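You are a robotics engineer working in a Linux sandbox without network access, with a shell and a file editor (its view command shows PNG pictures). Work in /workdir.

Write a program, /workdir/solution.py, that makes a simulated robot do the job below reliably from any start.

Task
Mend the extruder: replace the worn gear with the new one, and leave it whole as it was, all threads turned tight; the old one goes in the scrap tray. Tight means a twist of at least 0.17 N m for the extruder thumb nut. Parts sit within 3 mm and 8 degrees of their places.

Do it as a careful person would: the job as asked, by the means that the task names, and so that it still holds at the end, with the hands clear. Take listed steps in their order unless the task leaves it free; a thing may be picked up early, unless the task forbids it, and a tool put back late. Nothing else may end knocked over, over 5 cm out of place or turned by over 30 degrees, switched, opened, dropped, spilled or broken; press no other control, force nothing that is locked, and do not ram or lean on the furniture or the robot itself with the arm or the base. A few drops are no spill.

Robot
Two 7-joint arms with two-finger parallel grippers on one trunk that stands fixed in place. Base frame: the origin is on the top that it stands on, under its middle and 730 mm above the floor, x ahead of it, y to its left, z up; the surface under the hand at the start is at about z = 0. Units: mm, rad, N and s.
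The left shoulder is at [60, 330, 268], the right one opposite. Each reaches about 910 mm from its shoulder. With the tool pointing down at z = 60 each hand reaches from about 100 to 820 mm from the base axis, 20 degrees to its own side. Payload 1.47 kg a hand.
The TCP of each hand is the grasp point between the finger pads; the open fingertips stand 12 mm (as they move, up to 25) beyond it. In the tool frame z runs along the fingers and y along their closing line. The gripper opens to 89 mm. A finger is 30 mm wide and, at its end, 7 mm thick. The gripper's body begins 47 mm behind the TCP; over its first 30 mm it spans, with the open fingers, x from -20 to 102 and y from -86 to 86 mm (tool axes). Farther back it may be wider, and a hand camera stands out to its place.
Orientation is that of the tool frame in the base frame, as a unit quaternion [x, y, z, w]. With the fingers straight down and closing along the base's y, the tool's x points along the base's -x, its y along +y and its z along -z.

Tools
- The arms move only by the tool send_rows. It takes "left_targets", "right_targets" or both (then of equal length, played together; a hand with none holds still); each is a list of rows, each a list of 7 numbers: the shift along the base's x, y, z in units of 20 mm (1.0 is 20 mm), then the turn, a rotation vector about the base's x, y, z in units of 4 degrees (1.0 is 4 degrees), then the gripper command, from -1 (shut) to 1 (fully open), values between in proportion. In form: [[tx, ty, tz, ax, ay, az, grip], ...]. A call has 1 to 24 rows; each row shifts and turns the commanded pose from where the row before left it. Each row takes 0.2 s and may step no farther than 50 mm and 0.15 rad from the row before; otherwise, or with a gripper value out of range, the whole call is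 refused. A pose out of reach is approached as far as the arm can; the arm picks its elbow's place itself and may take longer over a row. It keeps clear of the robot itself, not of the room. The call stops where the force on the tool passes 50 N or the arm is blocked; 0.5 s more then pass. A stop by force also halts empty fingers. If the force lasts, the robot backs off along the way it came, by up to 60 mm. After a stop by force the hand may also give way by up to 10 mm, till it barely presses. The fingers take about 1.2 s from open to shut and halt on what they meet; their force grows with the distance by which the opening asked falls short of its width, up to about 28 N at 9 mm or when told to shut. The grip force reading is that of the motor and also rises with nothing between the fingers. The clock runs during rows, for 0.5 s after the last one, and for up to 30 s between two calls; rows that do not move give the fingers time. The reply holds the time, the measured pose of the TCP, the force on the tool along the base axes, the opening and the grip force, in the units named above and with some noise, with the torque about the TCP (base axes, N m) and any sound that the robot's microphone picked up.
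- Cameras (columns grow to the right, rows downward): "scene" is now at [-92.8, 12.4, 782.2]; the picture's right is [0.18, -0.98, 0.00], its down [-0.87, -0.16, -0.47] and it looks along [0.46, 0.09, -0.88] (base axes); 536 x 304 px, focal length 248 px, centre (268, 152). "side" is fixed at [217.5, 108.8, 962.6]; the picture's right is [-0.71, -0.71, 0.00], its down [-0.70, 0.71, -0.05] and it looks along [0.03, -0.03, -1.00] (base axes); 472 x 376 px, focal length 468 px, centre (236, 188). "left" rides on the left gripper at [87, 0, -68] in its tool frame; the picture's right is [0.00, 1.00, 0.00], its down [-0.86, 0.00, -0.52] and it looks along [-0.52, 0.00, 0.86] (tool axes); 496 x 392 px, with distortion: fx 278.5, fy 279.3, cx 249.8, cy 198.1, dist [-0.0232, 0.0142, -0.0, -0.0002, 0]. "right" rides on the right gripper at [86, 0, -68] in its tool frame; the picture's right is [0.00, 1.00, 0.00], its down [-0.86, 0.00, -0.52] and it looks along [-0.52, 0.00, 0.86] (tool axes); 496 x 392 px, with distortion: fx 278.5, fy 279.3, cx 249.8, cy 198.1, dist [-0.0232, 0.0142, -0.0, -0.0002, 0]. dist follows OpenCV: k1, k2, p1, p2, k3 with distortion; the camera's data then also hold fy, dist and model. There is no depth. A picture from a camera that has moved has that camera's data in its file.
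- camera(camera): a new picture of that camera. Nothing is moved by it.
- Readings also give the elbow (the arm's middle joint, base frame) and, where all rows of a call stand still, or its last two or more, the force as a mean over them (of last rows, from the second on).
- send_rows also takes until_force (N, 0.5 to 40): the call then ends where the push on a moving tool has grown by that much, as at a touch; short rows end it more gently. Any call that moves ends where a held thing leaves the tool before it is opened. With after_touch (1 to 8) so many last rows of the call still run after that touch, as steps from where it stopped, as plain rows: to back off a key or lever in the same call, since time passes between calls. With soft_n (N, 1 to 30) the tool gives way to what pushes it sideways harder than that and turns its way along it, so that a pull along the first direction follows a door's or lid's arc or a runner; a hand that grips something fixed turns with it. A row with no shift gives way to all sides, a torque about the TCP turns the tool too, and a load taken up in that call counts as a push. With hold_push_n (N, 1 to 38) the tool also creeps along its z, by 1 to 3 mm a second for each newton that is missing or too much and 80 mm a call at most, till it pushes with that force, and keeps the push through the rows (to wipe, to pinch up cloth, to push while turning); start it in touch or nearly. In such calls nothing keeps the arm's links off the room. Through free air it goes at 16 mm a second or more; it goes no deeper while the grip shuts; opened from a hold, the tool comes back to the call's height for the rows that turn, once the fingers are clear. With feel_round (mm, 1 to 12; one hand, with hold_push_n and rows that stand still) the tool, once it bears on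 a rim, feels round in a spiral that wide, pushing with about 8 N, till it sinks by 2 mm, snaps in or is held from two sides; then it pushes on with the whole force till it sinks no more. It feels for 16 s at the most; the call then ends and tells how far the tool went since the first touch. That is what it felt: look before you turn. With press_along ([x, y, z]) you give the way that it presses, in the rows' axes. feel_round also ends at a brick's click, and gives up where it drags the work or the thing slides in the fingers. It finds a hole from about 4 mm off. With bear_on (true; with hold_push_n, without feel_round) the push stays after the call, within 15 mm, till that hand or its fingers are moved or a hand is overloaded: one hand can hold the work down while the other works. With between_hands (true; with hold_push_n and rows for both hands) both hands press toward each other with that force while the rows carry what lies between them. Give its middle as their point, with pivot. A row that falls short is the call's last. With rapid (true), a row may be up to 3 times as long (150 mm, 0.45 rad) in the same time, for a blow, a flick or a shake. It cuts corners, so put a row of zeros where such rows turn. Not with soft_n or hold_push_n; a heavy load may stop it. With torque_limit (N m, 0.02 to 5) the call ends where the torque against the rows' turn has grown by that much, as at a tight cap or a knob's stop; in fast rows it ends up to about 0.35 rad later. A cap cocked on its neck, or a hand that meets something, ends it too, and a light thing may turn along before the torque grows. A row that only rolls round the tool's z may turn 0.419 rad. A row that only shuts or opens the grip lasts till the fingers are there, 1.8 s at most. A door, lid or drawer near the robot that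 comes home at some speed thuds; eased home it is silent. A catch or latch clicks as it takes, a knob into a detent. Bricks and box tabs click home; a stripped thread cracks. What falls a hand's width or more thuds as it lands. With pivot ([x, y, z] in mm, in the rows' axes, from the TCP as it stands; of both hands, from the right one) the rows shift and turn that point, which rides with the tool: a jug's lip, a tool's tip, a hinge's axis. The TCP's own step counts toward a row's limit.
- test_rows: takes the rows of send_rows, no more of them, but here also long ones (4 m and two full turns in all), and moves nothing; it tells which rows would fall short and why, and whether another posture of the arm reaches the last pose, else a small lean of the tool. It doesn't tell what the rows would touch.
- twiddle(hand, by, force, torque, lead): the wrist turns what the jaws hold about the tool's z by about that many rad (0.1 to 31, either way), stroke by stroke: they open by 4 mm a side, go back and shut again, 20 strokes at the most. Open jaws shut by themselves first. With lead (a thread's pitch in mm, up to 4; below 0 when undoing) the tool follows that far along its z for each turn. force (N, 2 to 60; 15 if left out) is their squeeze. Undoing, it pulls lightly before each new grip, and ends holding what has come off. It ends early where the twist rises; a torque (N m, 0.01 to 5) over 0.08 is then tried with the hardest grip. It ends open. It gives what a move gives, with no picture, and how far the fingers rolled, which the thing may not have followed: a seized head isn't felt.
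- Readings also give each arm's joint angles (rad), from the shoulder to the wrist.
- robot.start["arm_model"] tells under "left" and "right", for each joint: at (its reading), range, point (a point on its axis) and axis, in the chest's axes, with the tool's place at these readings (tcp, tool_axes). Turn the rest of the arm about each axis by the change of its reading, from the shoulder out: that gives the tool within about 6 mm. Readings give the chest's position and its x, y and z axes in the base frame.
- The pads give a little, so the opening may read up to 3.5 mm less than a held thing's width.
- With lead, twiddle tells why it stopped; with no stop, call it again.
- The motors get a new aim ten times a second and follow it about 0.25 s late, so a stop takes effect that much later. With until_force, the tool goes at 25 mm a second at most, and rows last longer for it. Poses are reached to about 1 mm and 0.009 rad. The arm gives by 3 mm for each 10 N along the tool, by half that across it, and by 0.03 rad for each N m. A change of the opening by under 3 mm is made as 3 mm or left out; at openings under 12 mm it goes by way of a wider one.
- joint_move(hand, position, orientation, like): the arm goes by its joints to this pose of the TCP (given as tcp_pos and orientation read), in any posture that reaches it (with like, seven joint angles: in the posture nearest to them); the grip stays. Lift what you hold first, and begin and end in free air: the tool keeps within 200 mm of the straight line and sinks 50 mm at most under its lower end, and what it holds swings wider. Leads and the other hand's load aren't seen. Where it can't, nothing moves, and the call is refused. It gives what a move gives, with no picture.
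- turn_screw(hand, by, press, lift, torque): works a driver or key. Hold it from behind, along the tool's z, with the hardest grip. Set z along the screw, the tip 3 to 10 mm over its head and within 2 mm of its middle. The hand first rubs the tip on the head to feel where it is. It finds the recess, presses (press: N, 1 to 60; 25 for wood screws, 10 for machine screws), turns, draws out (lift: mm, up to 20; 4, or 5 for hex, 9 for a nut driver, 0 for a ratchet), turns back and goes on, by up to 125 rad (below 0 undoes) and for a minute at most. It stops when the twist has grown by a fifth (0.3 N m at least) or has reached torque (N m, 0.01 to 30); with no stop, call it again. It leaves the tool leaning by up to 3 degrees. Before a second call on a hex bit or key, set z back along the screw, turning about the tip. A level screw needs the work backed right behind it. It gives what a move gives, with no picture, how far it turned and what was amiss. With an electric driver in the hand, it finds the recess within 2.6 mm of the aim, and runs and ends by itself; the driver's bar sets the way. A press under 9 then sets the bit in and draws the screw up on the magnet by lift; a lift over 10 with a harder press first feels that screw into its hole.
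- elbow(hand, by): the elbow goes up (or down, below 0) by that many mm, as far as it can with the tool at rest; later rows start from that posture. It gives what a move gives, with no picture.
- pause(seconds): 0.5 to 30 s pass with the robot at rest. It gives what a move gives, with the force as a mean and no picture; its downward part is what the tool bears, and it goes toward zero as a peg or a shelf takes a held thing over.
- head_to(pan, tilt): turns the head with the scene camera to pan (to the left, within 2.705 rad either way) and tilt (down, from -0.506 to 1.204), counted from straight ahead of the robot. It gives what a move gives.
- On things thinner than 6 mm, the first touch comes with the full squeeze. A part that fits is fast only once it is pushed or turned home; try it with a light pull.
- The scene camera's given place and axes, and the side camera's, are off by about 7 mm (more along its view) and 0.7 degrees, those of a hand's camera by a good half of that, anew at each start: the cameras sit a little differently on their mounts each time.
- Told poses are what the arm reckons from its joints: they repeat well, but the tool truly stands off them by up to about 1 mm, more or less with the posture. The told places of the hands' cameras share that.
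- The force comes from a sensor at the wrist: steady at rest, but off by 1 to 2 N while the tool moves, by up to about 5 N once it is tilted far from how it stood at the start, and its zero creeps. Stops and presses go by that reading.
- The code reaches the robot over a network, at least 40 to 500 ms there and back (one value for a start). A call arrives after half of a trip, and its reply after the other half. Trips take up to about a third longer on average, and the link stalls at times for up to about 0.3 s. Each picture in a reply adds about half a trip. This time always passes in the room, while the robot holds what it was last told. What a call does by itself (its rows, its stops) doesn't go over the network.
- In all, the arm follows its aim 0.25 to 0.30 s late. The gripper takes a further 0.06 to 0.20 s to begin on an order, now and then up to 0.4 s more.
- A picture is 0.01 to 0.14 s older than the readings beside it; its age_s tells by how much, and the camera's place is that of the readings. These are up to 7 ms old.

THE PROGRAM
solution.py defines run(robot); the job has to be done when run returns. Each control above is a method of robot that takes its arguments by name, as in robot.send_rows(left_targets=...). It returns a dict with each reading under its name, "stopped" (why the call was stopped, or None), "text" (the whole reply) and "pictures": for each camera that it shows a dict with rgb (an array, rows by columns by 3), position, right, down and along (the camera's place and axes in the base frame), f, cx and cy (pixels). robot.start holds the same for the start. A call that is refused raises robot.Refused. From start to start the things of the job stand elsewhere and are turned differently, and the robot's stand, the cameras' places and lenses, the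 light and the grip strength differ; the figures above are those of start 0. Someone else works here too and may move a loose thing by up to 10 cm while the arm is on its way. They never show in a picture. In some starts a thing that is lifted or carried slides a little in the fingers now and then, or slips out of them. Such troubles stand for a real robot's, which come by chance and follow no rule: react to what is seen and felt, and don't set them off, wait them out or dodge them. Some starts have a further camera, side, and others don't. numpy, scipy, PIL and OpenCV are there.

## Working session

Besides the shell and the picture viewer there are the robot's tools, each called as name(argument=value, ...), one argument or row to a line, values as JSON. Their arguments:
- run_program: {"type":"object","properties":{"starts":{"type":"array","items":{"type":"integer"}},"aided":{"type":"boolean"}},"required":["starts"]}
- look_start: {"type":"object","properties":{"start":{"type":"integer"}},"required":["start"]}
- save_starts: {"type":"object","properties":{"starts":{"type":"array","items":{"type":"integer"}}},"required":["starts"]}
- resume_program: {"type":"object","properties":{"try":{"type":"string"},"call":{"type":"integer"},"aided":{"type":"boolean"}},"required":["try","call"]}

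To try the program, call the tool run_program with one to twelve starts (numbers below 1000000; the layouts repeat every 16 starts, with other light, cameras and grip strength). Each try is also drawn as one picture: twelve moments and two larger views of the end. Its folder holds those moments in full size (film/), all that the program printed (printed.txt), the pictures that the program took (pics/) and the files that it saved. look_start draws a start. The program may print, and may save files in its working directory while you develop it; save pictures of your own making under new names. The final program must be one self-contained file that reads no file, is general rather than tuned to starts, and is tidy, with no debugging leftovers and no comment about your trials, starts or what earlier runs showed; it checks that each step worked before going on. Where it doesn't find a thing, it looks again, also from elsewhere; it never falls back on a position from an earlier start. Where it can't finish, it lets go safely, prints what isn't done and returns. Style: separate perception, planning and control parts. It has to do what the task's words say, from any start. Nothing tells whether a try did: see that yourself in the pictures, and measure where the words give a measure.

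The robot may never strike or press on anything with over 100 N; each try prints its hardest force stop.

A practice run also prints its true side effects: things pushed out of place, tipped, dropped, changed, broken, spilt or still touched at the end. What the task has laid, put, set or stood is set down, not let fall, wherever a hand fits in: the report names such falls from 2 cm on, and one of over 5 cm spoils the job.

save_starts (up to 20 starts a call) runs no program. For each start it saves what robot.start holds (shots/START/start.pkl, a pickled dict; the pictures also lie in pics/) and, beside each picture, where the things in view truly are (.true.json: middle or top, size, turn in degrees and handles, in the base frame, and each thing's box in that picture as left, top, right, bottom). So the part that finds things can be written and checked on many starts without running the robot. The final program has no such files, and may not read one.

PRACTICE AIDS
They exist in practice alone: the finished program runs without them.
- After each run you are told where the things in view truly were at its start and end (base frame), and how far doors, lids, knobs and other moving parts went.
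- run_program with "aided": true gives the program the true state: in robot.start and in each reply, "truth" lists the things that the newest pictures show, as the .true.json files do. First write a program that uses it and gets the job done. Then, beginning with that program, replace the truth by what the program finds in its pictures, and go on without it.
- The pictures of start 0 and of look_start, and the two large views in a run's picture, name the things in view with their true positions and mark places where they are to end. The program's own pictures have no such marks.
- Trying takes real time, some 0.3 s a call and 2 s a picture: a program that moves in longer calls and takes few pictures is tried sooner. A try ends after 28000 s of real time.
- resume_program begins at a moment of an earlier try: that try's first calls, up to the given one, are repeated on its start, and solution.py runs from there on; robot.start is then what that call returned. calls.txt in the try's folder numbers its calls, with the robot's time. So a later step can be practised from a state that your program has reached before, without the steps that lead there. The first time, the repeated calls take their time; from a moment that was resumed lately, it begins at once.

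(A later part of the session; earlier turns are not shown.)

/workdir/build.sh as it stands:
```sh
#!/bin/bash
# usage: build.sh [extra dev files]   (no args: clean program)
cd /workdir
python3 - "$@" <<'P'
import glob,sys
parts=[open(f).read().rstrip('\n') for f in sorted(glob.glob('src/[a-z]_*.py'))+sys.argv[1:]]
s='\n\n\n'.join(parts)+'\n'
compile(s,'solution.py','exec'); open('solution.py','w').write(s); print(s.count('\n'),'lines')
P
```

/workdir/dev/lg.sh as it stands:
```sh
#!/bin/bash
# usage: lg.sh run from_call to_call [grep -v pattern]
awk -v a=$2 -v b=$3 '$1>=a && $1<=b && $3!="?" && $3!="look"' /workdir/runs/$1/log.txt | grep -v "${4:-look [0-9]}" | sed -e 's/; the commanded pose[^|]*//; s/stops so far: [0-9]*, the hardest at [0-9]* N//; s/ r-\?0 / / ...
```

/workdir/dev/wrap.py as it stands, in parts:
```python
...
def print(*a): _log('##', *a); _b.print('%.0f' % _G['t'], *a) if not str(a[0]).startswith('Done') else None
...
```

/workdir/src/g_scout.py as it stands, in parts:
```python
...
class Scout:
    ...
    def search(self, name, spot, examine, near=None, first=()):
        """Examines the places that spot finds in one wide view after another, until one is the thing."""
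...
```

```bash
cd /workdir; python3 dev/mock.py pull=20 >/dev/null 2>&1; grep -E " ext | CAL" /tmp/mock/log.txt | sed 's/  */ /g' | awk '{printf "%s %s %s %s %s %s %s| ",$1,$5,$6,$7,$8,$9,$10}'; echo; awk '$1>=398 && $1<=403' /tmp/mock/log.txt | cut -c1-120
```

```text
7 0.89/163 [276.1 127. 0. ] y-90.0| 28 0.99/2137 [278.9 127. 0. ] y-90.0| 28 0.2 -0.9 0.7] [-0.3 -0.1 -0.| 43 1.00/202 [279. 127.2 0. ] y-89.9| 45 1.00/200 [279. 127.4 0. ] y-89.9| 80 1.00/139 [279. 126.2 0. ] y-90.0| 82 1.00/103 [278.9 126.5 0. ] y-90.0| 134 0.86/149 [277.8 127.1 0. ] y-89.9| 136 0.83/150 [277.6 127. 0. ] y-90.1| 191 1.00/201 [279. 127.2 0. ] y-89.9| 193 1.00/154 [278.9 127.6 0. ] y-90.0| 213 1.00/240 [278.9 127.1 0. ] y-90.0| 215 0.91/184 [278.9 127.7 0. ] y-90.0| 255 1.00/220 [278.9 127.3 0. ] y-90.0| 257 1.00/208 [278.9 127.2 0. ] y-90.0| 263 1.00/234 [278.9 127. 0. ] y-90.0| 278 1.00/174 [278.9 127.2 0. ] y-90.0| 280 0.99/159 [278.9 127.5 0. ] y-90.0| 286 1.00/201 [279. 127.4 0. ] y-89.9| 301 1.00/137 [279. 126.3 0. ] y-90.0| 303 1.00/103 [278.9 126.4 0. ] y-90.0| 344 1.00/140 [278.9 126.3 0. ] y-90.0| 359 0.83/157 [278.9 129.1 0. ] y-89.9| 361 0.82/148 [279. 129.5 0. ] y-89.9| 402 0.80/168 [278.8 129.5 0. ] y-90.1| 406 0.81/171 [279.1 129.5 0. ] y-89.7| 408 0.81/171 [279.2 129.5 0. ] y-89.6| 498 0.82/150 [280.2 127.2 0. ] y-90.0| 500 0.82/152 [280.5 127.2 0. ] y-90.0| 541 0.81/150 [280.3 127.2 0. ] y-90.0| 556 0.90/192 [278.9 127.2 0. ] y-90.0| 558 1.00/159 [278.9 127.4 0. ] y-90.0| 564 1.00/201 [279. 127.2 0. ] y-89.9| 
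 398  525.4 > r 1 [0. 0. 0.] r-1  = [279. 165.2 116.1] y-85 l0.0 q-30 F [ 0. 0. -0.1] T0.18 w25.0 
 399  526.3 > r 1 [0. 0. 0.] r-1  = [279. 165.2 116.1] y-86 l0.0 q-29 F [ 0. 0. -0.1] T0.24 w25.0 
 400  527.2 > r 1 [0. 0. 0.] r0  = [279. 165.2 116.1] y-86 l0.0 q-29 F [0. 0. 0.] T0.00 w37.0 
 401  528.5 > r 3 [ 0. 0. 33.9] r0  = [279. 165.2 150. ] y-86 l0.0 q-29 F [0. 0. 0.] T0.00 w37.0 
 402  528.5 look 59
 402  528.5 ext True 0.80/168 [278.8 129.5 0. ] y-90.1 t0.1 
 402  528.5 rise thumb nut 2 3.1 1.00/84 
 402  528.5 * grasp thumb nut 2 seated rise 3.06 
 403  529.4 > r 1 [0. 0. 0.] r0  = [279. 165.2 150. ] y-86 l0.0 q-29 F [0. 0. 0.] T0.00 w37.0 
```

```bash
cd /workdir; cat > dev/t_ext.py <<'E'
import re,sys,numpy as np
np.set_printoptions(precision=1,suppress=True)
for run in sys.argv[1:]:
    R=[]
    for l in open(f'/workdir/runs/{run}/log.txt'):
        m=re.search(r'^ *(\d+) .* ext True ([\d.]+)/(\d+) \[(.*?)\] y(\S+) .*TRUE \[(.*?)\] y(\S+)',l)
        if m and int(m.group(1))>30:
            e=np.array(m.group(4).split(),float)[:2]-np.array(m.group(6).split(),float)[:2]
            R.append([int(m.group(1)),float(m.group(2)),*e,(float(m.group(5))-float(m.group(7))+180)%360-180])
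    if not R: continue
    R=np.array(R); med=np.median(R[:,2:],0); d=np.hypot(*(R[:,2:4]-med[:2]).T); i=d.argmax()
    print(run,len(R),'median',med,'std',R[:,2:].std(0),'worst %.1f at call %d support %.2f'%(d[i],R[i,0],R[i,1]),'min support',R[:,1].min())
E
python3 dev/t_ext.py 010_start0 010_start2 010_start6 010_start12
```

```text
010_start0 28 median [0.3 1.1 0.3] std [0.5 0.2 0.1] worst 0.9 at call 479 support 0.86 min support 0.82
010_start2 31 median [-1.9 -1.2  0. ] std [0.4 0.3 0.1] worst 0.9 at call 408 support 0.98 min support 0.92
010_start6 27 median [-0.2  0.7 -0.1] std [0.3 0.3 0.4] worst 0.8 at call 172 support 0.99 min support 0.85
010_start12 25 median [ 1.2 -1.  -0.4] std [0.2 0.4 0.2] worst 0.9 at call 682 support 0.97 min support 0.87
```

```bash
cd /workdir; ./build.sh dev/wrap.py; cp -r src /tmp/src_012
```

```text
1790 lines
```

run_program(
  starts=[17,19,20,21,23,24,25,26,27,29,30,31],
  aided=true,
)

```text
start 17: the program ran to its end; ended at 772 s after 467 calls; force stops 0; side effects: none; picture: runs/012_start17/film.png
truly, at the start (base frame, mm): extruder motor middle [279.0, 127.0, 50.0], turned -90.0 degrees; new gear middle [401.0, -57.0, 19.0], turned 178.0 degrees; extruder cover middle [279.0, 127.0, 84.0], turned -90.0 degrees; extruder thumb nut middle [279.0, 163.0, 94.0], turned -90.0 degrees; extruder thumb nut middle [279.0, 91.0, 94.0], turned -90.0 degrees; shaft spinner middle [279.0, 127.0, 98.0], turned -90.0 degrees; scrap top [310.0, -119.0, 13.0], turned -26.0 degrees; fixings kit board middle [298.0, 378.0, 10.0], turned -90.0 degrees; orange cloth middle [299.0, 609.0, 13.0], its own corners [[205.0, 715.0, 1.0], [213.0, 515.0, 1.0], [399.0, 520.0, 1.0], [372.0, 700.0, 8.0]], 40%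 lying open; scrap tray middle [310.0, -119.0, 20.0], turned -26.0 degrees; extruder leaflet middle [579.0, 127.0, 133.0], turned -90.0 degrees; spares kit board middle [318.0, -123.0, 9.0], turned -90.0 degrees; red parts tray middle [827.0, 502.0, 143.0], turned -135.0 degrees; hex key middle [820.0, 622.0, 133.0], turned -135.0 degrees
truly, at the end (base frame, mm): extruder motor middle [274.0, 125.0, 50.0], turned -89.0 degrees; new gear middle [274.0, 125.0, 68.0], turned -157.0 degrees; extruder cover middle [274.0, 125.0, 84.0], turned -89.0 degrees; extruder thumb nut middle [274.0, 161.0, 94.0], turned 27.0 degrees; extruder thumb nut middle [275.0, 89.0, 94.0], turned 39.0 degrees; shaft spinner middle [274.0, 125.0, 98.0], turned -89.0 degrees; worn gear middle [309.0, -122.0, 23.0], turned -131.0 degrees; scrap top [310.0, -119.0, 13.0], turned -26.0 degrees; scrap tray middle [310.0, -119.0, 20.0], turned -26.0 degrees; spares kit board middle [318.0, -123.0, 9.0], turned -90.0 degrees; orange cloth middle [299.0, 609.0, 13.0], its own corners [[205.0, 715.0, 1.0], [213.0, 515.0, 1.0], [399.0, 520.0, 1.0], [372.0, 700.0, 8.0]], 40% lying open; teal t-shirt middle [317.0, -378.0, 42.0], its own corners (two of the hem, then the upper outer ends) [[222.0, -388.0, 2.0], [338.0, -365.0, 1.0], [222.0, -452.0, 10.0], [240.0, -314.0, 3.0]], the middle of its top edge [401.0, -430.0, 10.0], 11% lying open; fixings kit board middle [298.0, 378.0, 10.0], turned -90.0 degrees; extruder leaflet middle [579.0, 127.0, 133.0], turned -90.0 degrees
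772 The extruder is mended.
cpu 15 calls 467 pics 68

start 19: the program ran to its end; ended at 820 s after 605 calls; force stops 0; side effects: none; picture: runs/012_start19/film.png
truly, at the start (base frame, mm): extruder motor middle [279.0, 142.0, 50.0], turned -85.0 degrees; new gear middle [393.0, -148.0, 19.0], turned -163.0 degrees; extruder cover middle [279.0, 142.0, 84.0], turned -85.0 degrees; extruder thumb nut middle [276.0, 178.0, 94.0], turned -85.0 degrees; extruder thumb nut middle [282.0, 106.0, 94.0], turned -85.0 degrees; shaft spinner middle [279.0, 142.0, 98.0], turned -85.0 degrees; scrap top [302.0, -105.0, 13.0], turned 7.0 degrees; scrap tray middle [302.0, -105.0, 20.0], turned 7.0 degrees; spares kit board middle [326.0, -119.0, 9.0], turned -94.0 degrees; extruder leaflet middle [578.0, 170.0, 133.0], turned -85.0 degrees; fixings kit board middle [300.0, 377.0, 10.0], turned -59.0 degrees; teal t-shirt middle [317.0, -378.0, 42.0], its own corners (two of the hem, then the upper outer ends) [[222.0, -388.0, 2.0], [338.0, -365.0, 1.0], [222.0, -452.0, 10.0], [240.0, -314.0, 3.0]], the middle of its top edge [401.0, -430.0, 10.0], 11% lying open
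truly, at the end (base frame, mm): extruder motor middle [275.0, 144.0, 50.0], turned -85.0 degrees; new gear middle [275.0, 144.0, 68.0], turned 141.0 degrees; extruder cover middle [275.0, 144.0, 84.0], turned -85.0 degrees; extruder thumb nut middle [272.0, 180.0, 94.0], turned 68.0 degrees; extruder thumb nut middle [278.0, 108.0, 94.0], turned -4.0 degrees; shaft spinner middle [275.0, 144.0, 98.0], turned -84.0 degrees; worn gear middle [302.0, -109.0, 23.0], turned -90.0 degrees; scrap top [302.0, -105.0, 13.0], turned 7.0 degrees; scrap tray middle [302.0, -105.0, 20.0], turned 7.0 degrees; spares kit board middle [326.0, -119.0, 9.0], turned -94.0 degrees; orange cloth middle [299.0, 609.0, 13.0], its own corners [[205.0, 715.0, 1.0], [213.0, 515.0, 1.0], [399.0, 520.0, 1.0], [372.0, 700.0, 8.0]], 40% lying open; teal t-shirt middle [317.0, -378.0, 42.0], its own corners (two of the hem, then the upper outer ends) [[222.0, -388.0, 2.0], [338.0, -365.0, 1.0], [222.0, -452.0, 10.0], [240.0, -314.0, 3.0]], the middle of its top edge [401.0, -430.0, 10.0], 11% lying open; fixings kit board middle [300.0, 377.0, 10.0], turned -59.0 degrees; extruder leaflet middle [578.0, 170.0, 133.0], turned -85.0 degrees
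516 Setback: the thumb nut 2 was not where it had been.
751 Setback: the spinner cannot be got upright into the hand.
820 The extruder is mended.
cpu 20 calls 605 pics 95

start 20: the program ran to its end; ended at 734 s after 501 calls; force stops 0; side effects: none; picture: runs/012_start20/film.png
truly, at the start (base frame, mm): extruder motor middle [281.0, 137.0, 50.0], turned -89.0 degrees; new gear middle [372.0, -1.0, 10.0], turned 25.0 degrees; extruder cover middle [281.0, 137.0, 84.0], turned -89.0 degrees; extruder thumb nut middle [281.0, 173.0, 94.0], turned -89.0 degrees; extruder thumb nut middle [282.0, 101.0, 94.0], turned -89.0 degrees; shaft spinner middle [281.0, 137.0, 98.0], turned -89.0 degrees; scrap top [264.0, -81.0, 13.0], turned 48.0 degrees; spares kit board middle [318.0, -123.0, 9.0], turned -90.0 degrees; extruder leaflet middle [581.0, 140.0, 133.0], turned -89.0 degrees; scrap tray middle [264.0, -81.0, 20.0], turned 48.0 degrees; fixings kit board middle [298.0, 378.0, 10.0], turned -90.0 degrees; orange cloth middle [299.0, 609.0, 13.0], its own corners [[205.0, 715.0, 1.0], [213.0, 515.0, 1.0], [399.0, 520.0, 1.0], [372.0, 700.0, 8.0]], 40% lying open; red parts tray middle [827.0, 502.0, 143.0], turned -135.0 degrees; teal t-shirt middle [317.0, -378.0, 42.0], its own corners (two of the hem, then the upper outer ends) [[222.0, -388.0, 2.0], [338.0, -365.0, 1.0], [222.0, -452.0, 10.0], [240.0, -314.0, 3.0]], the middle of its top edge [401.0, -430.0, 10.0], 11% lying open; hex key middle [820.0, 622.0, 133.0], turned -135.0 degrees
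truly, at the end (base frame, mm): extruder motor middle [279.0, 135.0, 50.0], turned -91.0 degrees; new gear middle [279.0, 135.0, 68.0], turned -13.0 degrees; extruder cover middle [279.0, 134.0, 84.0], turned -90.0 degrees; extruder thumb nut middle [280.0, 171.0, 94.0], turned 23.0 degrees; extruder thumb nut middle [279.0, 99.0, 94.0], turned 37.0 degrees; shaft spinner middle [279.0, 135.0, 98.0], turned -92.0 degrees; worn gear middle [265.0, -83.0, 23.0], turned -72.0 degrees; scrap top [264.0, -81.0, 13.0], turned 49.0 degrees; scrap tray middle [264.0, -81.0, 20.0], turned 49.0 degrees; spares kit board middle [318.0, -123.0, 9.0], turned -90.0 degrees; orange cloth middle [299.0, 609.0, 13.0], its own corners [[205.0, 715.0, 1.0], [213.0, 515.0, 1.0], [399.0, 520.0, 1.0], [372.0, 700.0, 8.0]], 40% lying open; teal t-shirt middle [317.0, -378.0, 42.0], its own corners (two of the hem, then the upper outer ends) [[222.0, -388.0, 2.0], [338.0, -365.0, 1.0], [222.0, -452.0, 10.0], [240.0, -314.0, 3.0]], the middle of its top edge [401.0, -430.0, 10.0], 11% lying open; fixings kit board middle [298.0, 378.0, 10.0], turned -90.0 degrees; extruder leaflet middle [581.0, 140.0, 133.0], turned -89.0 degrees
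734 The extruder is mended.
cpu 15 calls 501 pics 70

start 21: the program ran to its end; ended at 400 s after 292 calls; force stops 0; side effects: ex gear is still touched; picture: runs/012_start21/film.png
truly, at the start (base frame, mm): extruder motor middle [279.0, 127.0, 50.0], turned -90.0 degrees; new gear middle [228.0, 11.0, 8.0], turned -166.0 degrees; extruder cover middle [279.0, 127.0, 84.0], turned -90.0 degrees; extruder thumb nut middle [279.0, 163.0, 94.0], turned -90.0 degrees; extruder thumb nut middle [279.0, 91.0, 94.0], turned -90.0 degrees; shaft spinner middle [279.0, 127.0, 98.0], turned -90.0 degrees; scrap top [396.0, -113.0, 13.0], turned -39.0 degrees; extruder leaflet middle [579.0, 127.0, 133.0], turned -90.0 degrees; orange cloth middle [299.0, 609.0, 13.0], its own corners [[205.0, 715.0, 1.0], [213.0, 515.0, 1.0], [399.0, 520.0, 1.0], [372.0, 700.0, 8.0]], 40% lying open; scrap tray middle [396.0, -113.0, 20.0], turned -39.0 degrees; spares kit board middle [318.0, -123.0, 9.0], turned -90.0 degrees
truly, at the end (base frame, mm): extruder motor middle [277.0, 127.0, 50.0], turned -91.0 degrees; new gear middle [476.0, -302.0, 130.0], turned -143.0 degrees; extruder cover middle [509.0, -200.0, 4.0], turned -90.0 degrees; extruder thumb nut middle [429.0, 20.0, 7.0], turned 35.0 degrees; extruder thumb nut middle [400.0, 70.0, 7.0], turned 56.0 degrees; shaft spinner middle [409.0, 141.0, 8.0], turned -89.0 degrees; scrap top [396.0, -113.0, 13.0], turned -38.0 degrees; teal t-shirt middle [317.0, -378.0, 42.0], its own corners (two of the hem, then the upper outer ends) [[222.0, -388.0, 2.0], [338.0, -365.0, 1.0], [222.0, -452.0, 10.0], [240.0, -314.0, 3.0]], the middle of its top edge [401.0, -430.0, 10.0], 11% lying open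; scrap tray middle [396.0, -113.0, 20.0], turned -38.0 degrees; spares kit board middle [318.0, -123.0, 9.0], turned -90.0 degrees; orange cloth middle [299.0, 609.0, 13.0], its own corners [[205.0, 715.0, 1.0], [213.0, 515.0, 1.0], [399.0, 520.0, 1.0], [372.0, 700.0, 8.0]], 40% lying open; fixings kit board middle [288.0, 362.0, 10.0], turned -62.0 degrees; extruder leaflet middle [579.0, 127.0, 133.0], turned -90.0 degrees
366 Setback: the right hand was stopped on its way (stopped in row 15 (right hand): the arm was blocked; the commanded pose is now the measured one).
369 Setback: the right hand was stopped on its way (stopped in row 7 (right hand): the arm was blocked (hand on something outside); the commanded pose is now the measured one).
371 Setback: the right hand was stopped on its way (stopped in row 7 (right hand): the arm was blocked (hand on something outside); the commanded pose is now the measured one).
374 Setback: the right hand was stopped on its way (stopped in row 7 (right hand): the arm was blocked; the commanded pose is now the measured one).
377 Setback: the right hand was stopped on its way (stopped in row 7 (right hand): the arm was blocked (hand on something outside); the commanded pose is now the measured one).
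379 Setback: the right hand was stopped on its way (stopped in row 7 (right hand): the arm was blocked; the commanded pose is now the measured one).
382 Setback: the right hand was stopped on its way (stopped in row 7 (right hand): the arm was blocked; the commanded pose is now the measured one).
384 Setback: the right hand was stopped on its way (stopped in row 7 (right hand): the arm was blocked; the commanded pose is now the measured one).
387 Setback: the right hand was stopped on its way (stopped in row 7 (right hand): the arm was blocked (hand on something outside); the commanded pose is now the measured one).
389 Setback: the right hand was stopped on its way (stopped in row 7 (right hand): the arm was blocked; the commanded pose is now the measured one).
392 Setback: the right hand was stopped on its way (stopped in row 7 (right hand): the arm was blocked; the commanded pose is now the measured one).
395 Setback: the right hand was stopped on its way (stopped in row 7 (right hand): the arm was blocked (hand on something outside); the commanded pose is now the measured one).
397 Setback: the right hand was stopped on its way (stopped in row 7 (right hand): the arm was blocked; the commanded pose is now the measured one).
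399 Setback: the right hand was stopped on its way (stopped in row 7 (right hand): the arm was blocked; the commanded pose is now the measured one).
400 Not done: fit the new gear; fit the cover; fit the thumb nut 1; fit the thumb nut 2; fit the spinner; see that the worn gear is still in the tray.
cpu 14 calls 292 pics 39

start 23: the program ran to its end; ended at 429 s after 352 calls; force stops 0; side effects: none; picture: runs/012_start23/film.png
truly, at the start (base frame, mm): extruder motor middle [279.0, 127.0, 50.0], turned -90.0 degrees; new gear middle [253.0, 4.0, 8.0], turned -175.0 degrees; extruder cover middle [279.0, 127.0, 84.0], turned -90.0 degrees; extruder thumb nut middle [279.0, 163.0, 94.0], turned -90.0 degrees; extruder thumb nut middle [279.0, 91.0, 94.0], turned -90.0 degrees; shaft spinner middle [279.0, 127.0, 98.0], turned -90.0 degrees; scrap top [384.0, -104.0, 13.0], turned 116.0 degrees; scrap tray middle [384.0, -104.0, 20.0], turned 116.0 degrees; spares kit board middle [318.0, -123.0, 9.0], turned -90.0 degrees; extruder leaflet middle [579.0, 127.0, 133.0], turned -90.0 degrees; fixings kit board middle [298.0, 378.0, 10.0], turned -90.0 degrees; teal t-shirt middle [317.0, -378.0, 42.0], its own corners (two of the hem, then the upper outer ends) [[222.0, -388.0, 2.0], [338.0, -365.0, 1.0], [222.0, -452.0, 10.0], [240.0, -314.0, 3.0]], the middle of its top edge [401.0, -430.0, 10.0], 11% lying open
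truly, at the end (base frame, mm): extruder motor middle [277.0, 127.0, 50.0], turned -91.0 degrees; new gear middle [441.0, 0.0, 10.0], turned 53.0 degrees; extruder cover middle [500.0, -199.0, 4.0], turned -90.0 degrees; extruder thumb nut middle [400.0, 190.0, 7.0], turned 38.0 degrees; extruder thumb nut middle [399.0, 50.0, 7.0], turned 53.0 degrees; shaft spinner middle [409.0, 120.0, 8.0], turned -87.0 degrees; worn gear middle [372.0, -110.0, 23.0], turned -149.0 degrees; scrap top [384.0, -104.0, 13.0], turned 116.0 degrees; extruder leaflet middle [579.0, 127.0, 133.0], turned -90.0 degrees; scrap tray middle [384.0, -104.0, 20.0], turned 116.0 degrees; spares kit board middle [318.0, -123.0, 9.0], turned -90.0 degrees; orange cloth middle [299.0, 609.0, 13.0], its own corners [[205.0, 715.0, 1.0], [213.0, 515.0, 1.0], [399.0, 520.0, 1.0], [372.0, 700.0, 8.0]], 40% lying open; fixings kit board middle [298.0, 378.0, 10.0], turned -90.0 degrees
327 Setback: the new gear was not where it had been.
378 Setback: the new gear was not where it had been.
416 Setback: the new gear does not go down on its seat.
417 Setback: the right hand finds no clear way to its goal.
417 Setback: the right hand finds no clear way to its goal.
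417 Setback: the right hand finds no clear way to its goal.
417 Setback: the right hand finds no clear way to its goal.
429 Not done: fit the new gear; fit the cover; fit the thumb nut 1; fit the thumb nut 2; fit the spinner; see that the worn gear is still in the tray.
cpu 14 calls 352 pics 59

start 24: the program ran to its end; ended at 679 s after 453 calls; force stops 0; side effects: none; picture: runs/012_start24/film.png
truly, at the start (base frame, mm): extruder motor middle [279.0, 127.0, 50.0], turned -90.0 degrees; new gear middle [311.0, -34.0, 19.0], turned 35.0 degrees; extruder cover middle [279.0, 127.0, 84.0], turned -90.0 degrees; extruder thumb nut middle [279.0, 163.0, 94.0], turned -90.0 degrees; extruder thumb nut middle [279.0, 91.0, 94.0], turned -90.0 degrees; shaft spinner middle [279.0, 127.0, 98.0], turned -90.0 degrees; scrap top [323.0, -163.0, 13.0], turned -90.0 degrees; scrap tray middle [323.0, -163.0, 20.0], turned -90.0 degrees; spares kit board middle [318.0, -123.0, 9.0], turned -90.0 degrees; extruder leaflet middle [579.0, 127.0, 133.0], turned -90.0 degrees; fixings kit board middle [298.0, 378.0, 10.0], turned -90.0 degrees; teal t-shirt middle [317.0, -378.0, 42.0], its own corners (two of the hem, then the upper outer ends) [[222.0, -388.0, 2.0], [338.0, -365.0, 1.0], [222.0, -452.0, 10.0], [240.0, -314.0, 3.0]], the middle of its top edge [401.0, -430.0, 10.0], 11% lying open
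truly, at the end (base frame, mm): extruder motor middle [273.0, 131.0, 50.0], turned -87.0 degrees; new gear middle [273.0, 132.0, 68.0], turned 36.0 degrees; extruder cover middle [274.0, 132.0, 84.0], turned -87.0 degrees; extruder thumb nut middle [271.0, 167.0, 94.0], turned 26.0 degrees; extruder thumb nut middle [275.0, 95.0, 94.0], turned 25.0 degrees; shaft spinner middle [273.0, 131.0, 98.0], turned -88.0 degrees; worn gear middle [324.0, -166.0, 23.0], turned -91.0 degrees; scrap top [323.0, -163.0, 13.0], turned -90.0 degrees; scrap tray middle [323.0, -163.0, 20.0], turned -90.0 degrees; spares kit board middle [318.0, -123.0, 9.0], turned -90.0 degrees; teal t-shirt middle [317.0, -378.0, 42.0], its own corners (two of the hem, then the upper outer ends) [[222.0, -388.0, 2.0], [338.0, -365.0, 1.0], [222.0, -452.0, 10.0], [240.0, -314.0, 3.0]], the middle of its top edge [401.0, -430.0, 10.0], 11% lying open; orange cloth middle [299.0, 609.0, 13.0], its own corners [[205.0, 715.0, 1.0], [213.0, 515.0, 1.0], [399.0, 520.0, 1.0], [372.0, 700.0, 8.0]], 40% lying open; fixings kit board middle [298.0, 378.0, 10.0], turned -90.0 degrees; extruder leaflet middle [579.0, 127.0, 133.0], turned -90.0 degrees
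679 The extruder is mended.
cpu 15 calls 453 pics 68

start 25: the program ran to its end; ended at 789 s after 534 calls; force stops 0; side effects: none; picture: runs/012_start25/film.png
truly, at the start (base frame, mm): extruder motor middle [279.0, 127.0, 50.0], turned -90.0 degrees; new gear middle [311.0, -40.0, 19.0], turned -47.0 degrees; extruder cover middle [279.0, 127.0, 84.0], turned -90.0 degrees; extruder thumb nut middle [279.0, 163.0, 94.0], turned -90.0 degrees; extruder thumb nut middle [279.0, 91.0, 94.0], turned -90.0 degrees; shaft spinner middle [279.0, 127.0, 98.0], turned -90.0 degrees; scrap top [295.0, -117.0, 13.0], turned -47.0 degrees; extruder leaflet middle [579.0, 127.0, 133.0], turned -90.0 degrees; fixings kit board middle [298.0, 378.0, 10.0], turned -90.0 degrees; spares kit board middle [318.0, -123.0, 9.0], turned -90.0 degrees; scrap tray middle [295.0, -117.0, 20.0], turned -47.0 degrees; orange cloth middle [299.0, 609.0, 13.0], its own corners [[205.0, 715.0, 1.0], [213.0, 515.0, 1.0], [399.0, 520.0, 1.0], [372.0, 700.0, 8.0]], 40% lying open
truly, at the end (base frame, mm): extruder motor middle [274.0, 126.0, 50.0], turned -92.0 degrees; new gear middle [274.0, 125.0, 68.0], turned -53.0 degrees; extruder cover middle [274.0, 126.0, 84.0], turned -92.0 degrees; extruder thumb nut middle [276.0, 162.0, 94.0], turned 36.0 degrees; extruder thumb nut middle [273.0, 90.0, 94.0], turned 36.0 degrees; shaft spinner middle [274.0, 126.0, 98.0], turned -96.0 degrees; worn gear middle [292.0, -119.0, 23.0], turned -117.0 degrees; scrap top [295.0, -117.0, 13.0], turned -47.0 degrees; scrap tray middle [295.0, -117.0, 20.0], turned -47.0 degrees; spares kit board middle [318.0, -123.0, 9.0], turned -90.0 degrees; orange cloth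 middle [299.0, 609.0, 13.0], its own corners [[205.0, 715.0, 1.0], [213.0, 515.0, 1.0], [399.0, 520.0, 1.0], [372.0, 700.0, 8.0]], 40% lying open; teal t-shirt middle [317.0, -378.0, 42.0], its own corners (two of the hem, then the upper outer ends) [[222.0, -388.0, 2.0], [338.0, -365.0, 1.0], [222.0, -452.0, 10.0], [240.0, -314.0, 3.0]], the middle of its top edge [401.0, -430.0, 10.0], 11% lying open; fixings kit board middle [298.0, 378.0, 10.0], turned -90.0 degrees; extruder leaflet middle [579.0, 127.0, 133.0], turned -90.0 degrees
390 Setback: the new gear does not go down on its seat.
420 Setback: the new gear does not go down on its seat.
435 Setback: the new gear slid in the fingers.
789 The extruder is mended.
cpu 16 calls 534 pics 79

start 26: the program ran to its end; ended at 725 s after 479 calls; force stops 0; side effects: none; picture: runs/012_start26/film.png
truly, at the start (base frame, mm): extruder motor middle [279.0, 127.0, 50.0], turned -90.0 degrees; new gear middle [388.0, -57.0, 19.0], turned -54.0 degrees; extruder cover middle [279.0, 127.0, 84.0], turned -90.0 degrees; extruder thumb nut middle [279.0, 163.0, 94.0], turned -90.0 degrees; extruder thumb nut middle [279.0, 91.0, 94.0], turned -90.0 degrees; shaft spinner middle [279.0, 127.0, 98.0], turned -90.0 degrees; scrap top [266.0, -78.0, 13.0], turned 58.0 degrees; extruder leaflet middle [579.0, 127.0, 133.0], turned -90.0 degrees; fixings kit board middle [298.0, 378.0, 10.0], turned -90.0 degrees; spares kit board middle [318.0, -123.0, 9.0], turned -90.0 degrees; orange cloth middle [299.0, 609.0, 13.0], its own corners [[205.0, 715.0, 1.0], [213.0, 515.0, 1.0], [399.0, 520.0, 1.0], [372.0, 700.0, 8.0]], 40% lying open; scrap tray middle [266.0, -78.0, 20.0], turned 58.0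 degrees
truly, at the end (base frame, mm): extruder motor middle [277.0, 127.0, 50.0], turned -91.0 degrees; new gear middle [277.0, 127.0, 68.0], turned -113.0 degrees; extruder cover middle [276.0, 127.0, 84.0], turned -92.0 degrees; extruder thumb nut middle [277.0, 163.0, 94.0], turned 84.0 degrees; extruder thumb nut middle [276.0, 91.0, 94.0], turned 38.0 degrees; shaft spinner middle [277.0, 127.0, 98.0], turned -91.0 degrees; worn gear middle [269.0, -80.0, 23.0], turned 150.0 degrees; scrap top [266.0, -78.0, 13.0], turned 58.0 degrees; scrap tray middle [266.0, -78.0, 20.0], turned 58.0 degrees; spares kit board middle [318.0, -123.0, 9.0], turned -90.0 degrees; orange cloth middle [299.0, 609.0, 13.0], its own corners [[205.0, 715.0, 1.0], [213.0, 515.0, 1.0], [399.0, 520.0, 1.0], [372.0, 700.0, 8.0]], 40% lying open; teal t-shirt middle [317.0, -378.0, 42.0], its own corners (two of the hem, then the upper outer ends) [[222.0, -388.0, 2.0], [338.0, -365.0, 1.0], [222.0, -452.0, 10.0], [240.0, -314.0, 3.0]], the middle of its top edge [401.0, -430.0, 10.0], 11% lying open; fixings kit board middle [298.0, 378.0, 10.0], turned -90.0 degrees; extruder leaflet middle [579.0, 127.0, 133.0], turned -90.0 degrees
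378 Setback: the new gear was not where it had been.
725 The extruder is mended.
cpu 16 calls 479 pics 73

start 27: the program ran to its end; ended at 637 s after 468 calls; force stops 0; side effects: none; picture: runs/012_start27/film.png
truly, at the start (base frame, mm): extruder motor middle [172.0, 90.0, 50.0], turned -38.0 degrees; new gear middle [431.0, -110.0, 10.0], turned -52.0 degrees; extruder cover middle [172.0, 90.0, 84.0], turned -38.0 degrees; extruder thumb nut middle [143.0, 112.0, 94.0], turned -38.0 degrees; extruder thumb nut middle [200.0, 68.0, 94.0], turned -38.0 degrees; shaft spinner middle [172.0, 90.0, 98.0], turned -38.0 degrees; scrap top [265.0, -74.0, 13.0], turned 159.0 degrees; scrap tray middle [265.0, -74.0, 20.0], turned 159.0 degrees; spares kit board middle [318.0, -123.0, 9.0], turned -90.0 degrees; fixings kit board middle [312.0, 333.0, 10.0], turned -98.0 degrees; extruder leaflet middle [607.0, 110.0, 133.0], turned -93.0 degrees; teal t-shirt middle [317.0, -378.0, 42.0], its own corners (two of the hem, then the upper outer ends) [[222.0, -388.0, 2.0], [338.0, -365.0, 1.0], [222.0, -452.0, 10.0], [240.0, -314.0, 3.0]], the middle of its top edge [401.0, -430.0, 10.0], 11% lying open; orange cloth middle [299.0, 609.0, 13.0], its own corners [[205.0, 715.0, 1.0], [213.0, 515.0, 1.0], [399.0, 520.0, 1.0], [372.0, 700.0, 8.0]], 40% lying open
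truly, at the end (base frame, mm): extruder motor middle [171.0, 89.0, 50.0], turned -38.0 degrees; new gear middle [171.0, 90.0, 68.0], turned -91.0 degrees; extruder cover middle [171.0, 89.0, 84.0], turned -38.0 degrees; extruder thumb nut middle [143.0, 112.0, 94.0], turned 62.0 degrees; extruder thumb nut middle [200.0, 67.0, 94.0], turned 61.0 degrees; shaft spinner middle [171.0, 89.0, 98.0], turned -39.0 degrees; worn gear middle [283.0, -81.0, 23.0], turned -29.0 degrees; scrap top [265.0, -74.0, 13.0], turned 159.0 degrees; scrap tray middle [265.0, -74.0, 20.0], turned 159.0 degrees; spares kit board middle [318.0, -123.0, 9.0], turned -90.0 degrees; orange cloth middle [299.0, 609.0, 13.0], its own corners [[205.0, 715.0, 1.0], [213.0, 515.0, 1.0], [399.0, 520.0, 1.0], [372.0, 700.0, 8.0]], 40% lying open; teal t-shirt middle [317.0, -378.0, 42.0], its own corners (two of the hem, then the upper outer ends) [[222.0, -388.0, 2.0], [338.0, -365.0, 1.0], [222.0, -452.0, 10.0], [240.0, -314.0, 3.0]], the middle of its top edge [401.0, -430.0, 10.0], 11% lying open; extruder leaflet middle [607.0, 110.0, 133.0], turned -93.0 degrees; fixings kit board middle [312.0, 333.0, 10.0], turned -98.0 degrees
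637 The extruder is mended.
cpu 15 calls 468 pics 68

start 29: the program ran to its end; ended at 702 s after 483 calls; force stops 0; side effects: none; picture: runs/012_start29/film.png
truly, at the start (base frame, mm): extruder motor middle [279.0, 127.0, 50.0], turned -90.0 degrees; new gear middle [337.0, 4.0, 10.0], turned -24.0 degrees; extruder cover middle [279.0, 127.0, 84.0], turned -90.0 degrees; extruder thumb nut middle [279.0, 163.0, 94.0], turned -90.0 degrees; extruder thumb nut middle [279.0, 91.0, 94.0], turned -90.0 degrees; shaft spinner middle [279.0, 127.0, 98.0], turned -90.0 degrees; scrap top [397.0, -146.0, 13.0], turned 101.0 degrees; fixings kit board middle [298.0, 378.0, 10.0], turned -90.0 degrees; scrap tray middle [397.0, -146.0, 20.0], turned 101.0 degrees; spares kit board middle [318.0, -123.0, 9.0], turned -90.0 degrees; extruder leaflet middle [579.0, 127.0, 133.0], turned -90.0 degrees; orange cloth middle [299.0, 609.0, 13.0], its own corners [[205.0, 715.0, 1.0], [213.0, 515.0, 1.0], [399.0, 520.0, 1.0], [372.0, 700.0, 8.0]], 40% lying open; teal t-shirt middle [317.0, -378.0, 42.0], its own corners (two of the hem, then the upper outer ends) [[222.0, -388.0, 2.0], [338.0, -365.0, 1.0], [222.0, -452.0, 10.0], [240.0, -314.0, 3.0]], the middle of its top edge [401.0, -430.0, 10.0], 11% lying open
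truly, at the end (base frame, mm): extruder motor middle [274.0, 129.0, 50.0], turned -89.0 degrees; new gear middle [274.0, 129.0, 68.0], turned -22.0 degrees; extruder cover middle [274.0, 129.0, 84.0], turned -89.0 degrees; extruder thumb nut middle [273.0, 165.0, 94.0], turned -34.0 degrees; extruder thumb nut middle [274.0, 93.0, 94.0], turned 42.0 degrees; shaft spinner middle [274.0, 129.0, 98.0], turned -89.0 degrees; worn gear middle [398.0, -148.0, 23.0], turned -79.0 degrees; scrap top [397.0, -146.0, 13.0], turned 101.0 degrees; scrap tray middle [397.0, -146.0, 20.0], turned 101.0 degrees; spares kit board middle [318.0, -123.0, 9.0], turned -90.0 degrees; orange cloth middle [299.0, 609.0, 13.0], its own corners [[205.0, 715.0, 1.0], [213.0, 515.0, 1.0], [399.0, 520.0, 1.0], [372.0, 700.0, 8.0]], 40% lying open; teal t-shirt middle [317.0, -378.0, 42.0], its own corners (two of the hem, then the upper outer ends) [[222.0, -388.0, 2.0], [338.0, -365.0, 1.0], [222.0, -452.0, 10.0], [240.0, -314.0, 3.0]], the middle of its top edge [401.0, -430.0, 10.0], 11% lying open; extruder leaflet middle [579.0, 127.0, 133.0], turned -90.0 degrees; fixings kit board middle [298.0, 378.0, 10.0], turned -90.0 degrees
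84 Setback: the spinner does not come off.
702 The extruder is mended.
cpu 17 calls 483 pics 70

start 30: the program ran to its end; ended at 838 s after 507 calls; force stops 0; side effects: none; picture: runs/012_start30/film.png
truly, at the start (base frame, mm): extruder motor middle [188.0, 143.0, 50.0], turned -139.0 degrees; new gear middle [200.0, -38.0, 10.0], turned -44.0 degrees; extruder cover middle [188.0, 143.0, 84.0], turned -139.0 degrees; extruder thumb nut middle [215.0, 167.0, 94.0], turned -139.0 degrees; extruder thumb nut middle [161.0, 120.0, 94.0], turned -139.0 degrees; shaft spinner middle [188.0, 143.0, 98.0], turned -139.0 degrees; scrap top [342.0, -109.0, 13.0], turned 57.0 degrees; extruder leaflet middle [598.0, 145.0, 133.0], turned -74.0 degrees; fixings kit board middle [298.0, 378.0, 10.0], turned -90.0 degrees; scrap tray middle [342.0, -109.0, 20.0], turned 57.0 degrees; spares kit board middle [318.0, -123.0, 9.0], turned -90.0 degrees; orange cloth middle [299.0, 609.0, 13.0], its own corners [[205.0, 715.0, 1.0], [213.0, 515.0, 1.0], [399.0, 520.0, 1.0], [372.0, 700.0, 8.0]], 40% lying open
truly, at the end (base frame, mm): extruder motor middle [188.0, 142.0, 50.0], turned -140.0 degrees; new gear middle [189.0, 143.0, 68.0], turned 13.0 degrees; extruder cover middle [189.0, 142.0, 84.0], turned -140.0 degrees; extruder thumb nut middle [216.0, 166.0, 94.0], turned -24.0 degrees; extruder thumb nut middle [161.0, 119.0, 94.0], turned -26.0 degrees; shaft spinner middle [188.0, 142.0, 98.0], turned -141.0 degrees; worn gear middle [339.0, -106.0, 23.0], turned 143.0 degrees; scrap top [342.0, -109.0, 13.0], turned 57.0 degrees; scrap tray middle [342.0, -109.0, 20.0], turned 57.0 degrees; spares kit board middle [318.0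, -123.0, 9.0], turned -90.0 degrees; orange cloth middle [299.0, 609.0, 13.0], its own corners [[205.0, 715.0, 1.0], [213.0, 515.0, 1.0], [399.0, 520.0, 1.0], [372.0, 700.0, 8.0]], 40% lying open; teal t-shirt middle [317.0, -378.0, 42.0], its own corners (two of the hem, then the upper outer ends) [[222.0, -388.0, 2.0], [338.0, -365.0, 1.0], [222.0, -452.0, 10.0], [240.0, -314.0, 3.0]], the middle of its top edge [401.0, -430.0, 10.0], 11% lying open; extruder leaflet middle [598.0, 145.0, 133.0], turned -74.0 degrees; fixings kit board middle [298.0, 378.0, 10.0], turned -90.0 degrees
617 Setback: the thumb nut 2 was not where it had been.
837 The extruder is mended.
cpu 17 calls 507 pics 75

start 31: the program ran to its end; ended at 65 s after 109 calls; force stops 7, the hardest at 81 N; side effects: none; picture: runs/012_start31/film.png
truly, at the start (base frame, mm): extruder motor middle [157.0, 77.0, 50.0], turned -47.0 degrees; new gear middle [401.0, -71.0, 19.0], turned 75.0 degrees; extruder cover middle [157.0, 77.0, 84.0], turned -47.0 degrees; extruder thumb nut middle [133.0, 103.0, 94.0], turned -47.0 degrees; extruder thumb nut middle [182.0, 50.0, 94.0], turned -47.0 degrees; shaft spinner middle [157.0, 77.0, 98.0], turned -47.0 degrees; scrap top [337.0, -142.0, 13.0], turned 38.0 degrees; fixings kit board middle [286.0, 262.0, 10.0], turned -92.0 degrees; scrap tray middle [337.0, -142.0, 20.0], turned 38.0 degrees; spares kit board middle [318.0, -123.0, 9.0], turned -90.0 degrees; extruder leaflet middle [625.0, 88.0, 133.0], turned -90.0 degrees; teal t-shirt middle [317.0, -378.0, 42.0], its own corners (two of the hem, then the upper outer ends) [[222.0, -388.0, 2.0], [338.0, -365.0, 1.0], [222.0, -452.0, 10.0], [240.0, -314.0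, 3.0]], the middle of its top edge [401.0, -430.0, 10.0], 11% lying open
truly, at the end (base frame, mm): extruder motor middle [157.0, 77.0, 50.0], turned -47.0 degrees; new gear middle [401.0, -71.0, 19.0], turned 75.0 degrees; extruder cover middle [157.0, 77.0, 84.0], turned -47.0 degrees; extruder thumb nut middle [133.0, 103.0, 94.0], turned -47.0 degrees; extruder thumb nut middle [182.0, 50.0, 94.0], turned -47.0 degrees; shaft spinner middle [157.0, 77.0, 98.0], turned -47.0 degrees; scrap top [337.0, -142.0, 13.0], turned 38.0 degrees; extruder leaflet middle [625.0, 88.0, 133.0], turned -90.0 degrees; orange cloth middle [299.0, 609.0, 13.0], its own corners [[205.0, 715.0, 1.0], [213.0, 515.0, 1.0], [399.0, 520.0, 1.0], [372.0, 700.0, 8.0]], 40% lying open
22 Setback: the right hand was stopped on its way (stopped in row 5 (right hand): the force on the tool passed its limit at 50 N (the readings are from after the stop); the commanded pose is now the measured one).
42 Setback: the right hand was stopped on its way (stopped in row 1 (right hand): the force on the tool passed its limit at 68 N (the readings are from after the stop); the commanded pose is now the measured one).
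46 Setback: the right hand was stopped on its way (stopped in row 2 (right hand): the force on the tool passed its limit at 81 N (the readings are from after the stop); the commanded pose is now the measured one).
52 Setback: the right hand was stopped on its way (stopped in row 1 (right hand): the force on the tool passed its limit at 62 N (the readings are from after the stop); the commanded pose is now the measured one).
56 Setback: the right hand was stopped on its way (stopped in row 2 (right hand): the force on the tool passed its limit at 74 N (the readings are from after the stop); the commanded pose is now the measured one).
62 Setback: the right hand was stopped on its way (stopped in row 1 (right hand): the force on the tool passed its limit at 53 N (the readings are from after the stop); the commanded pose is now the measured one).
65 Setback: the right hand was stopped on its way (stopped in row 2 (right hand): the force on the tool passed its limit at 72 N (the readings are from after the stop); the commanded pose is now the measured one).
65 Not done: find the extruder, the tray and the new gear; take off the spinner; take off the thumb nut 1; take off the thumb nut 2; take off the cover; put the worn gear in the scrap tray; fit the new gear; fit the cover; fit the thumb nut 1; fit the thumb nut 2; fit the spinner; see that the worn gear is still in the tray.
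cpu 3 calls 109 pics 1
```

```bash
cd /workdir
W=190 dev/lg.sh 012_start31 0 60 | head -40; awk '$3=="?"' runs/012_start31/log.txt | head -12 | cut -c1-170
```

```text
 1 0.9 > l 1 [0 0 17.4] = [378.4 267.6 320.7] y0 l0.2 q-161 F [0.1 -0.1 -0.3] T0.00 w88.8 
 3 6.1 > l 20 [-78.2 332.2 10 ] r270 = [300.5 599.3 330.1] y-90 l0.3 q59 F [0.2 0.4 -0.1] T0.00 w88.8 
 3 6.1 travel l [300 600 330] y-90 l0 cost 0 of 2
 5 9.3 > r 8 [235.4 28 -11.7] r-30 = [623.3 -24.3 319.3] y-30 l0.2 q-122 F [-0.3 0.1 0 ] T0.01 w88.8 
 5 9.3 travel r [623.3 -24.4 320 ] y-30 l0 cost 0 of 36
 6 9.3 ext False 0.19/171 None TRUE [157 77 50] y-47 t0
 38 21.7 > r 15 [54.7 -94.8 0 ] r-240 = [674.7 -98.1 321.5] y-30 l2.3 q-130 F [-0.2 0.4 -0.1] T0.01 w88.8 | stop 5: the force on the tool passed its limit at 50 N (the readings are from afte
 38 21.7 ## Setback: the right hand was stopped on its way (stop 5 (right hand): the force on the tool passed its limit at 50 N (the readings are from after the stop)
 40 23.2 > l 2 [0 0 0] r45 = [299.7 599.4 330 ] y-45 l0.3 q99 F [0.2 0.2 0.2] T0.00 w88.8 
 40 23.2 travel l [300 600 330] y-45 l0 cost 10 of 2
   7    9.3 ? right hand would fall short: row 2, 3, 4, 5, 6, 7 (row 2: the arm is stretched; short by 104.0 mm and 0.0 rad; no clear posture reaches the last pose from h
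   8    9.3 ? right hand would fall short: row 5, 6, 7 (row 5: the arm is stretched; short by 104.0 mm and 0.0 rad; no clear posture reaches the last pose from here; it d
   9    9.3 ? right hand would fall short: row 5, 6, 7 (row 5: the arm is stretched; short by 66.0 mm and 0.0 rad; no clear posture reaches the last pose from here; it do
  10    9.3 ? right hand would fall short: row 2, 3, 4, 5, 6, 7 (row 2: the arm is stretched; short by 104.0 mm and 0.0 rad; no clear posture reaches the last pose from h
  11    9.3 ? right hand would fall short: row 5, 6, 7 (row 5: the arm is stretched; short by 104.0 mm and 0.0 rad; no clear posture reaches the last pose from here; it d
  12    9.3 ? right hand would fall short: row 5, 6, 7 (row 5: the arm is stretched; short by 66.0 mm and 0.0 rad; no clear posture reaches the last pose from here; it do
  13    9.3 ? right hand would fall short: row 2, 3, 4, 5, 6, 7 (row 2: the arm is stretched; short by 106.0 mm and 0.0 rad; no clear posture reaches the last pose from h
  14    9.3 ? right hand would fall short: row 5, 6, 7 (row 5: the arm is stretched; short by 106.0 mm and 0.0 rad; no clear posture reaches the last pose from here; it d
  15    9.3 ? right hand would fall short: row 5, 6, 7 (row 5: the arm is stretched; short by 85.0 mm and 0.0 rad; no clear posture reaches the last pose from here; it do
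  16    9.3 ? right hand would fall short: row 2, 3, 4, 5, 6, 7 (row 2: the arm is stretched; short by 106.0 mm and 0.0 rad; no clear posture reaches the last pose from h
  17    9.3 ? right hand would fall short: row 5, 6, 7 (row 5: the arm is stretched; short by 106.0 mm and 0.0 rad; no clear posture reaches the last pose from here; it d
  18    9.3 ? right hand would fall short: row 5, 6, 7 (row 5: the arm is stretched; short by 85.0 mm and 0.0 rad; no clear posture reaches the last pose from here; it do
```

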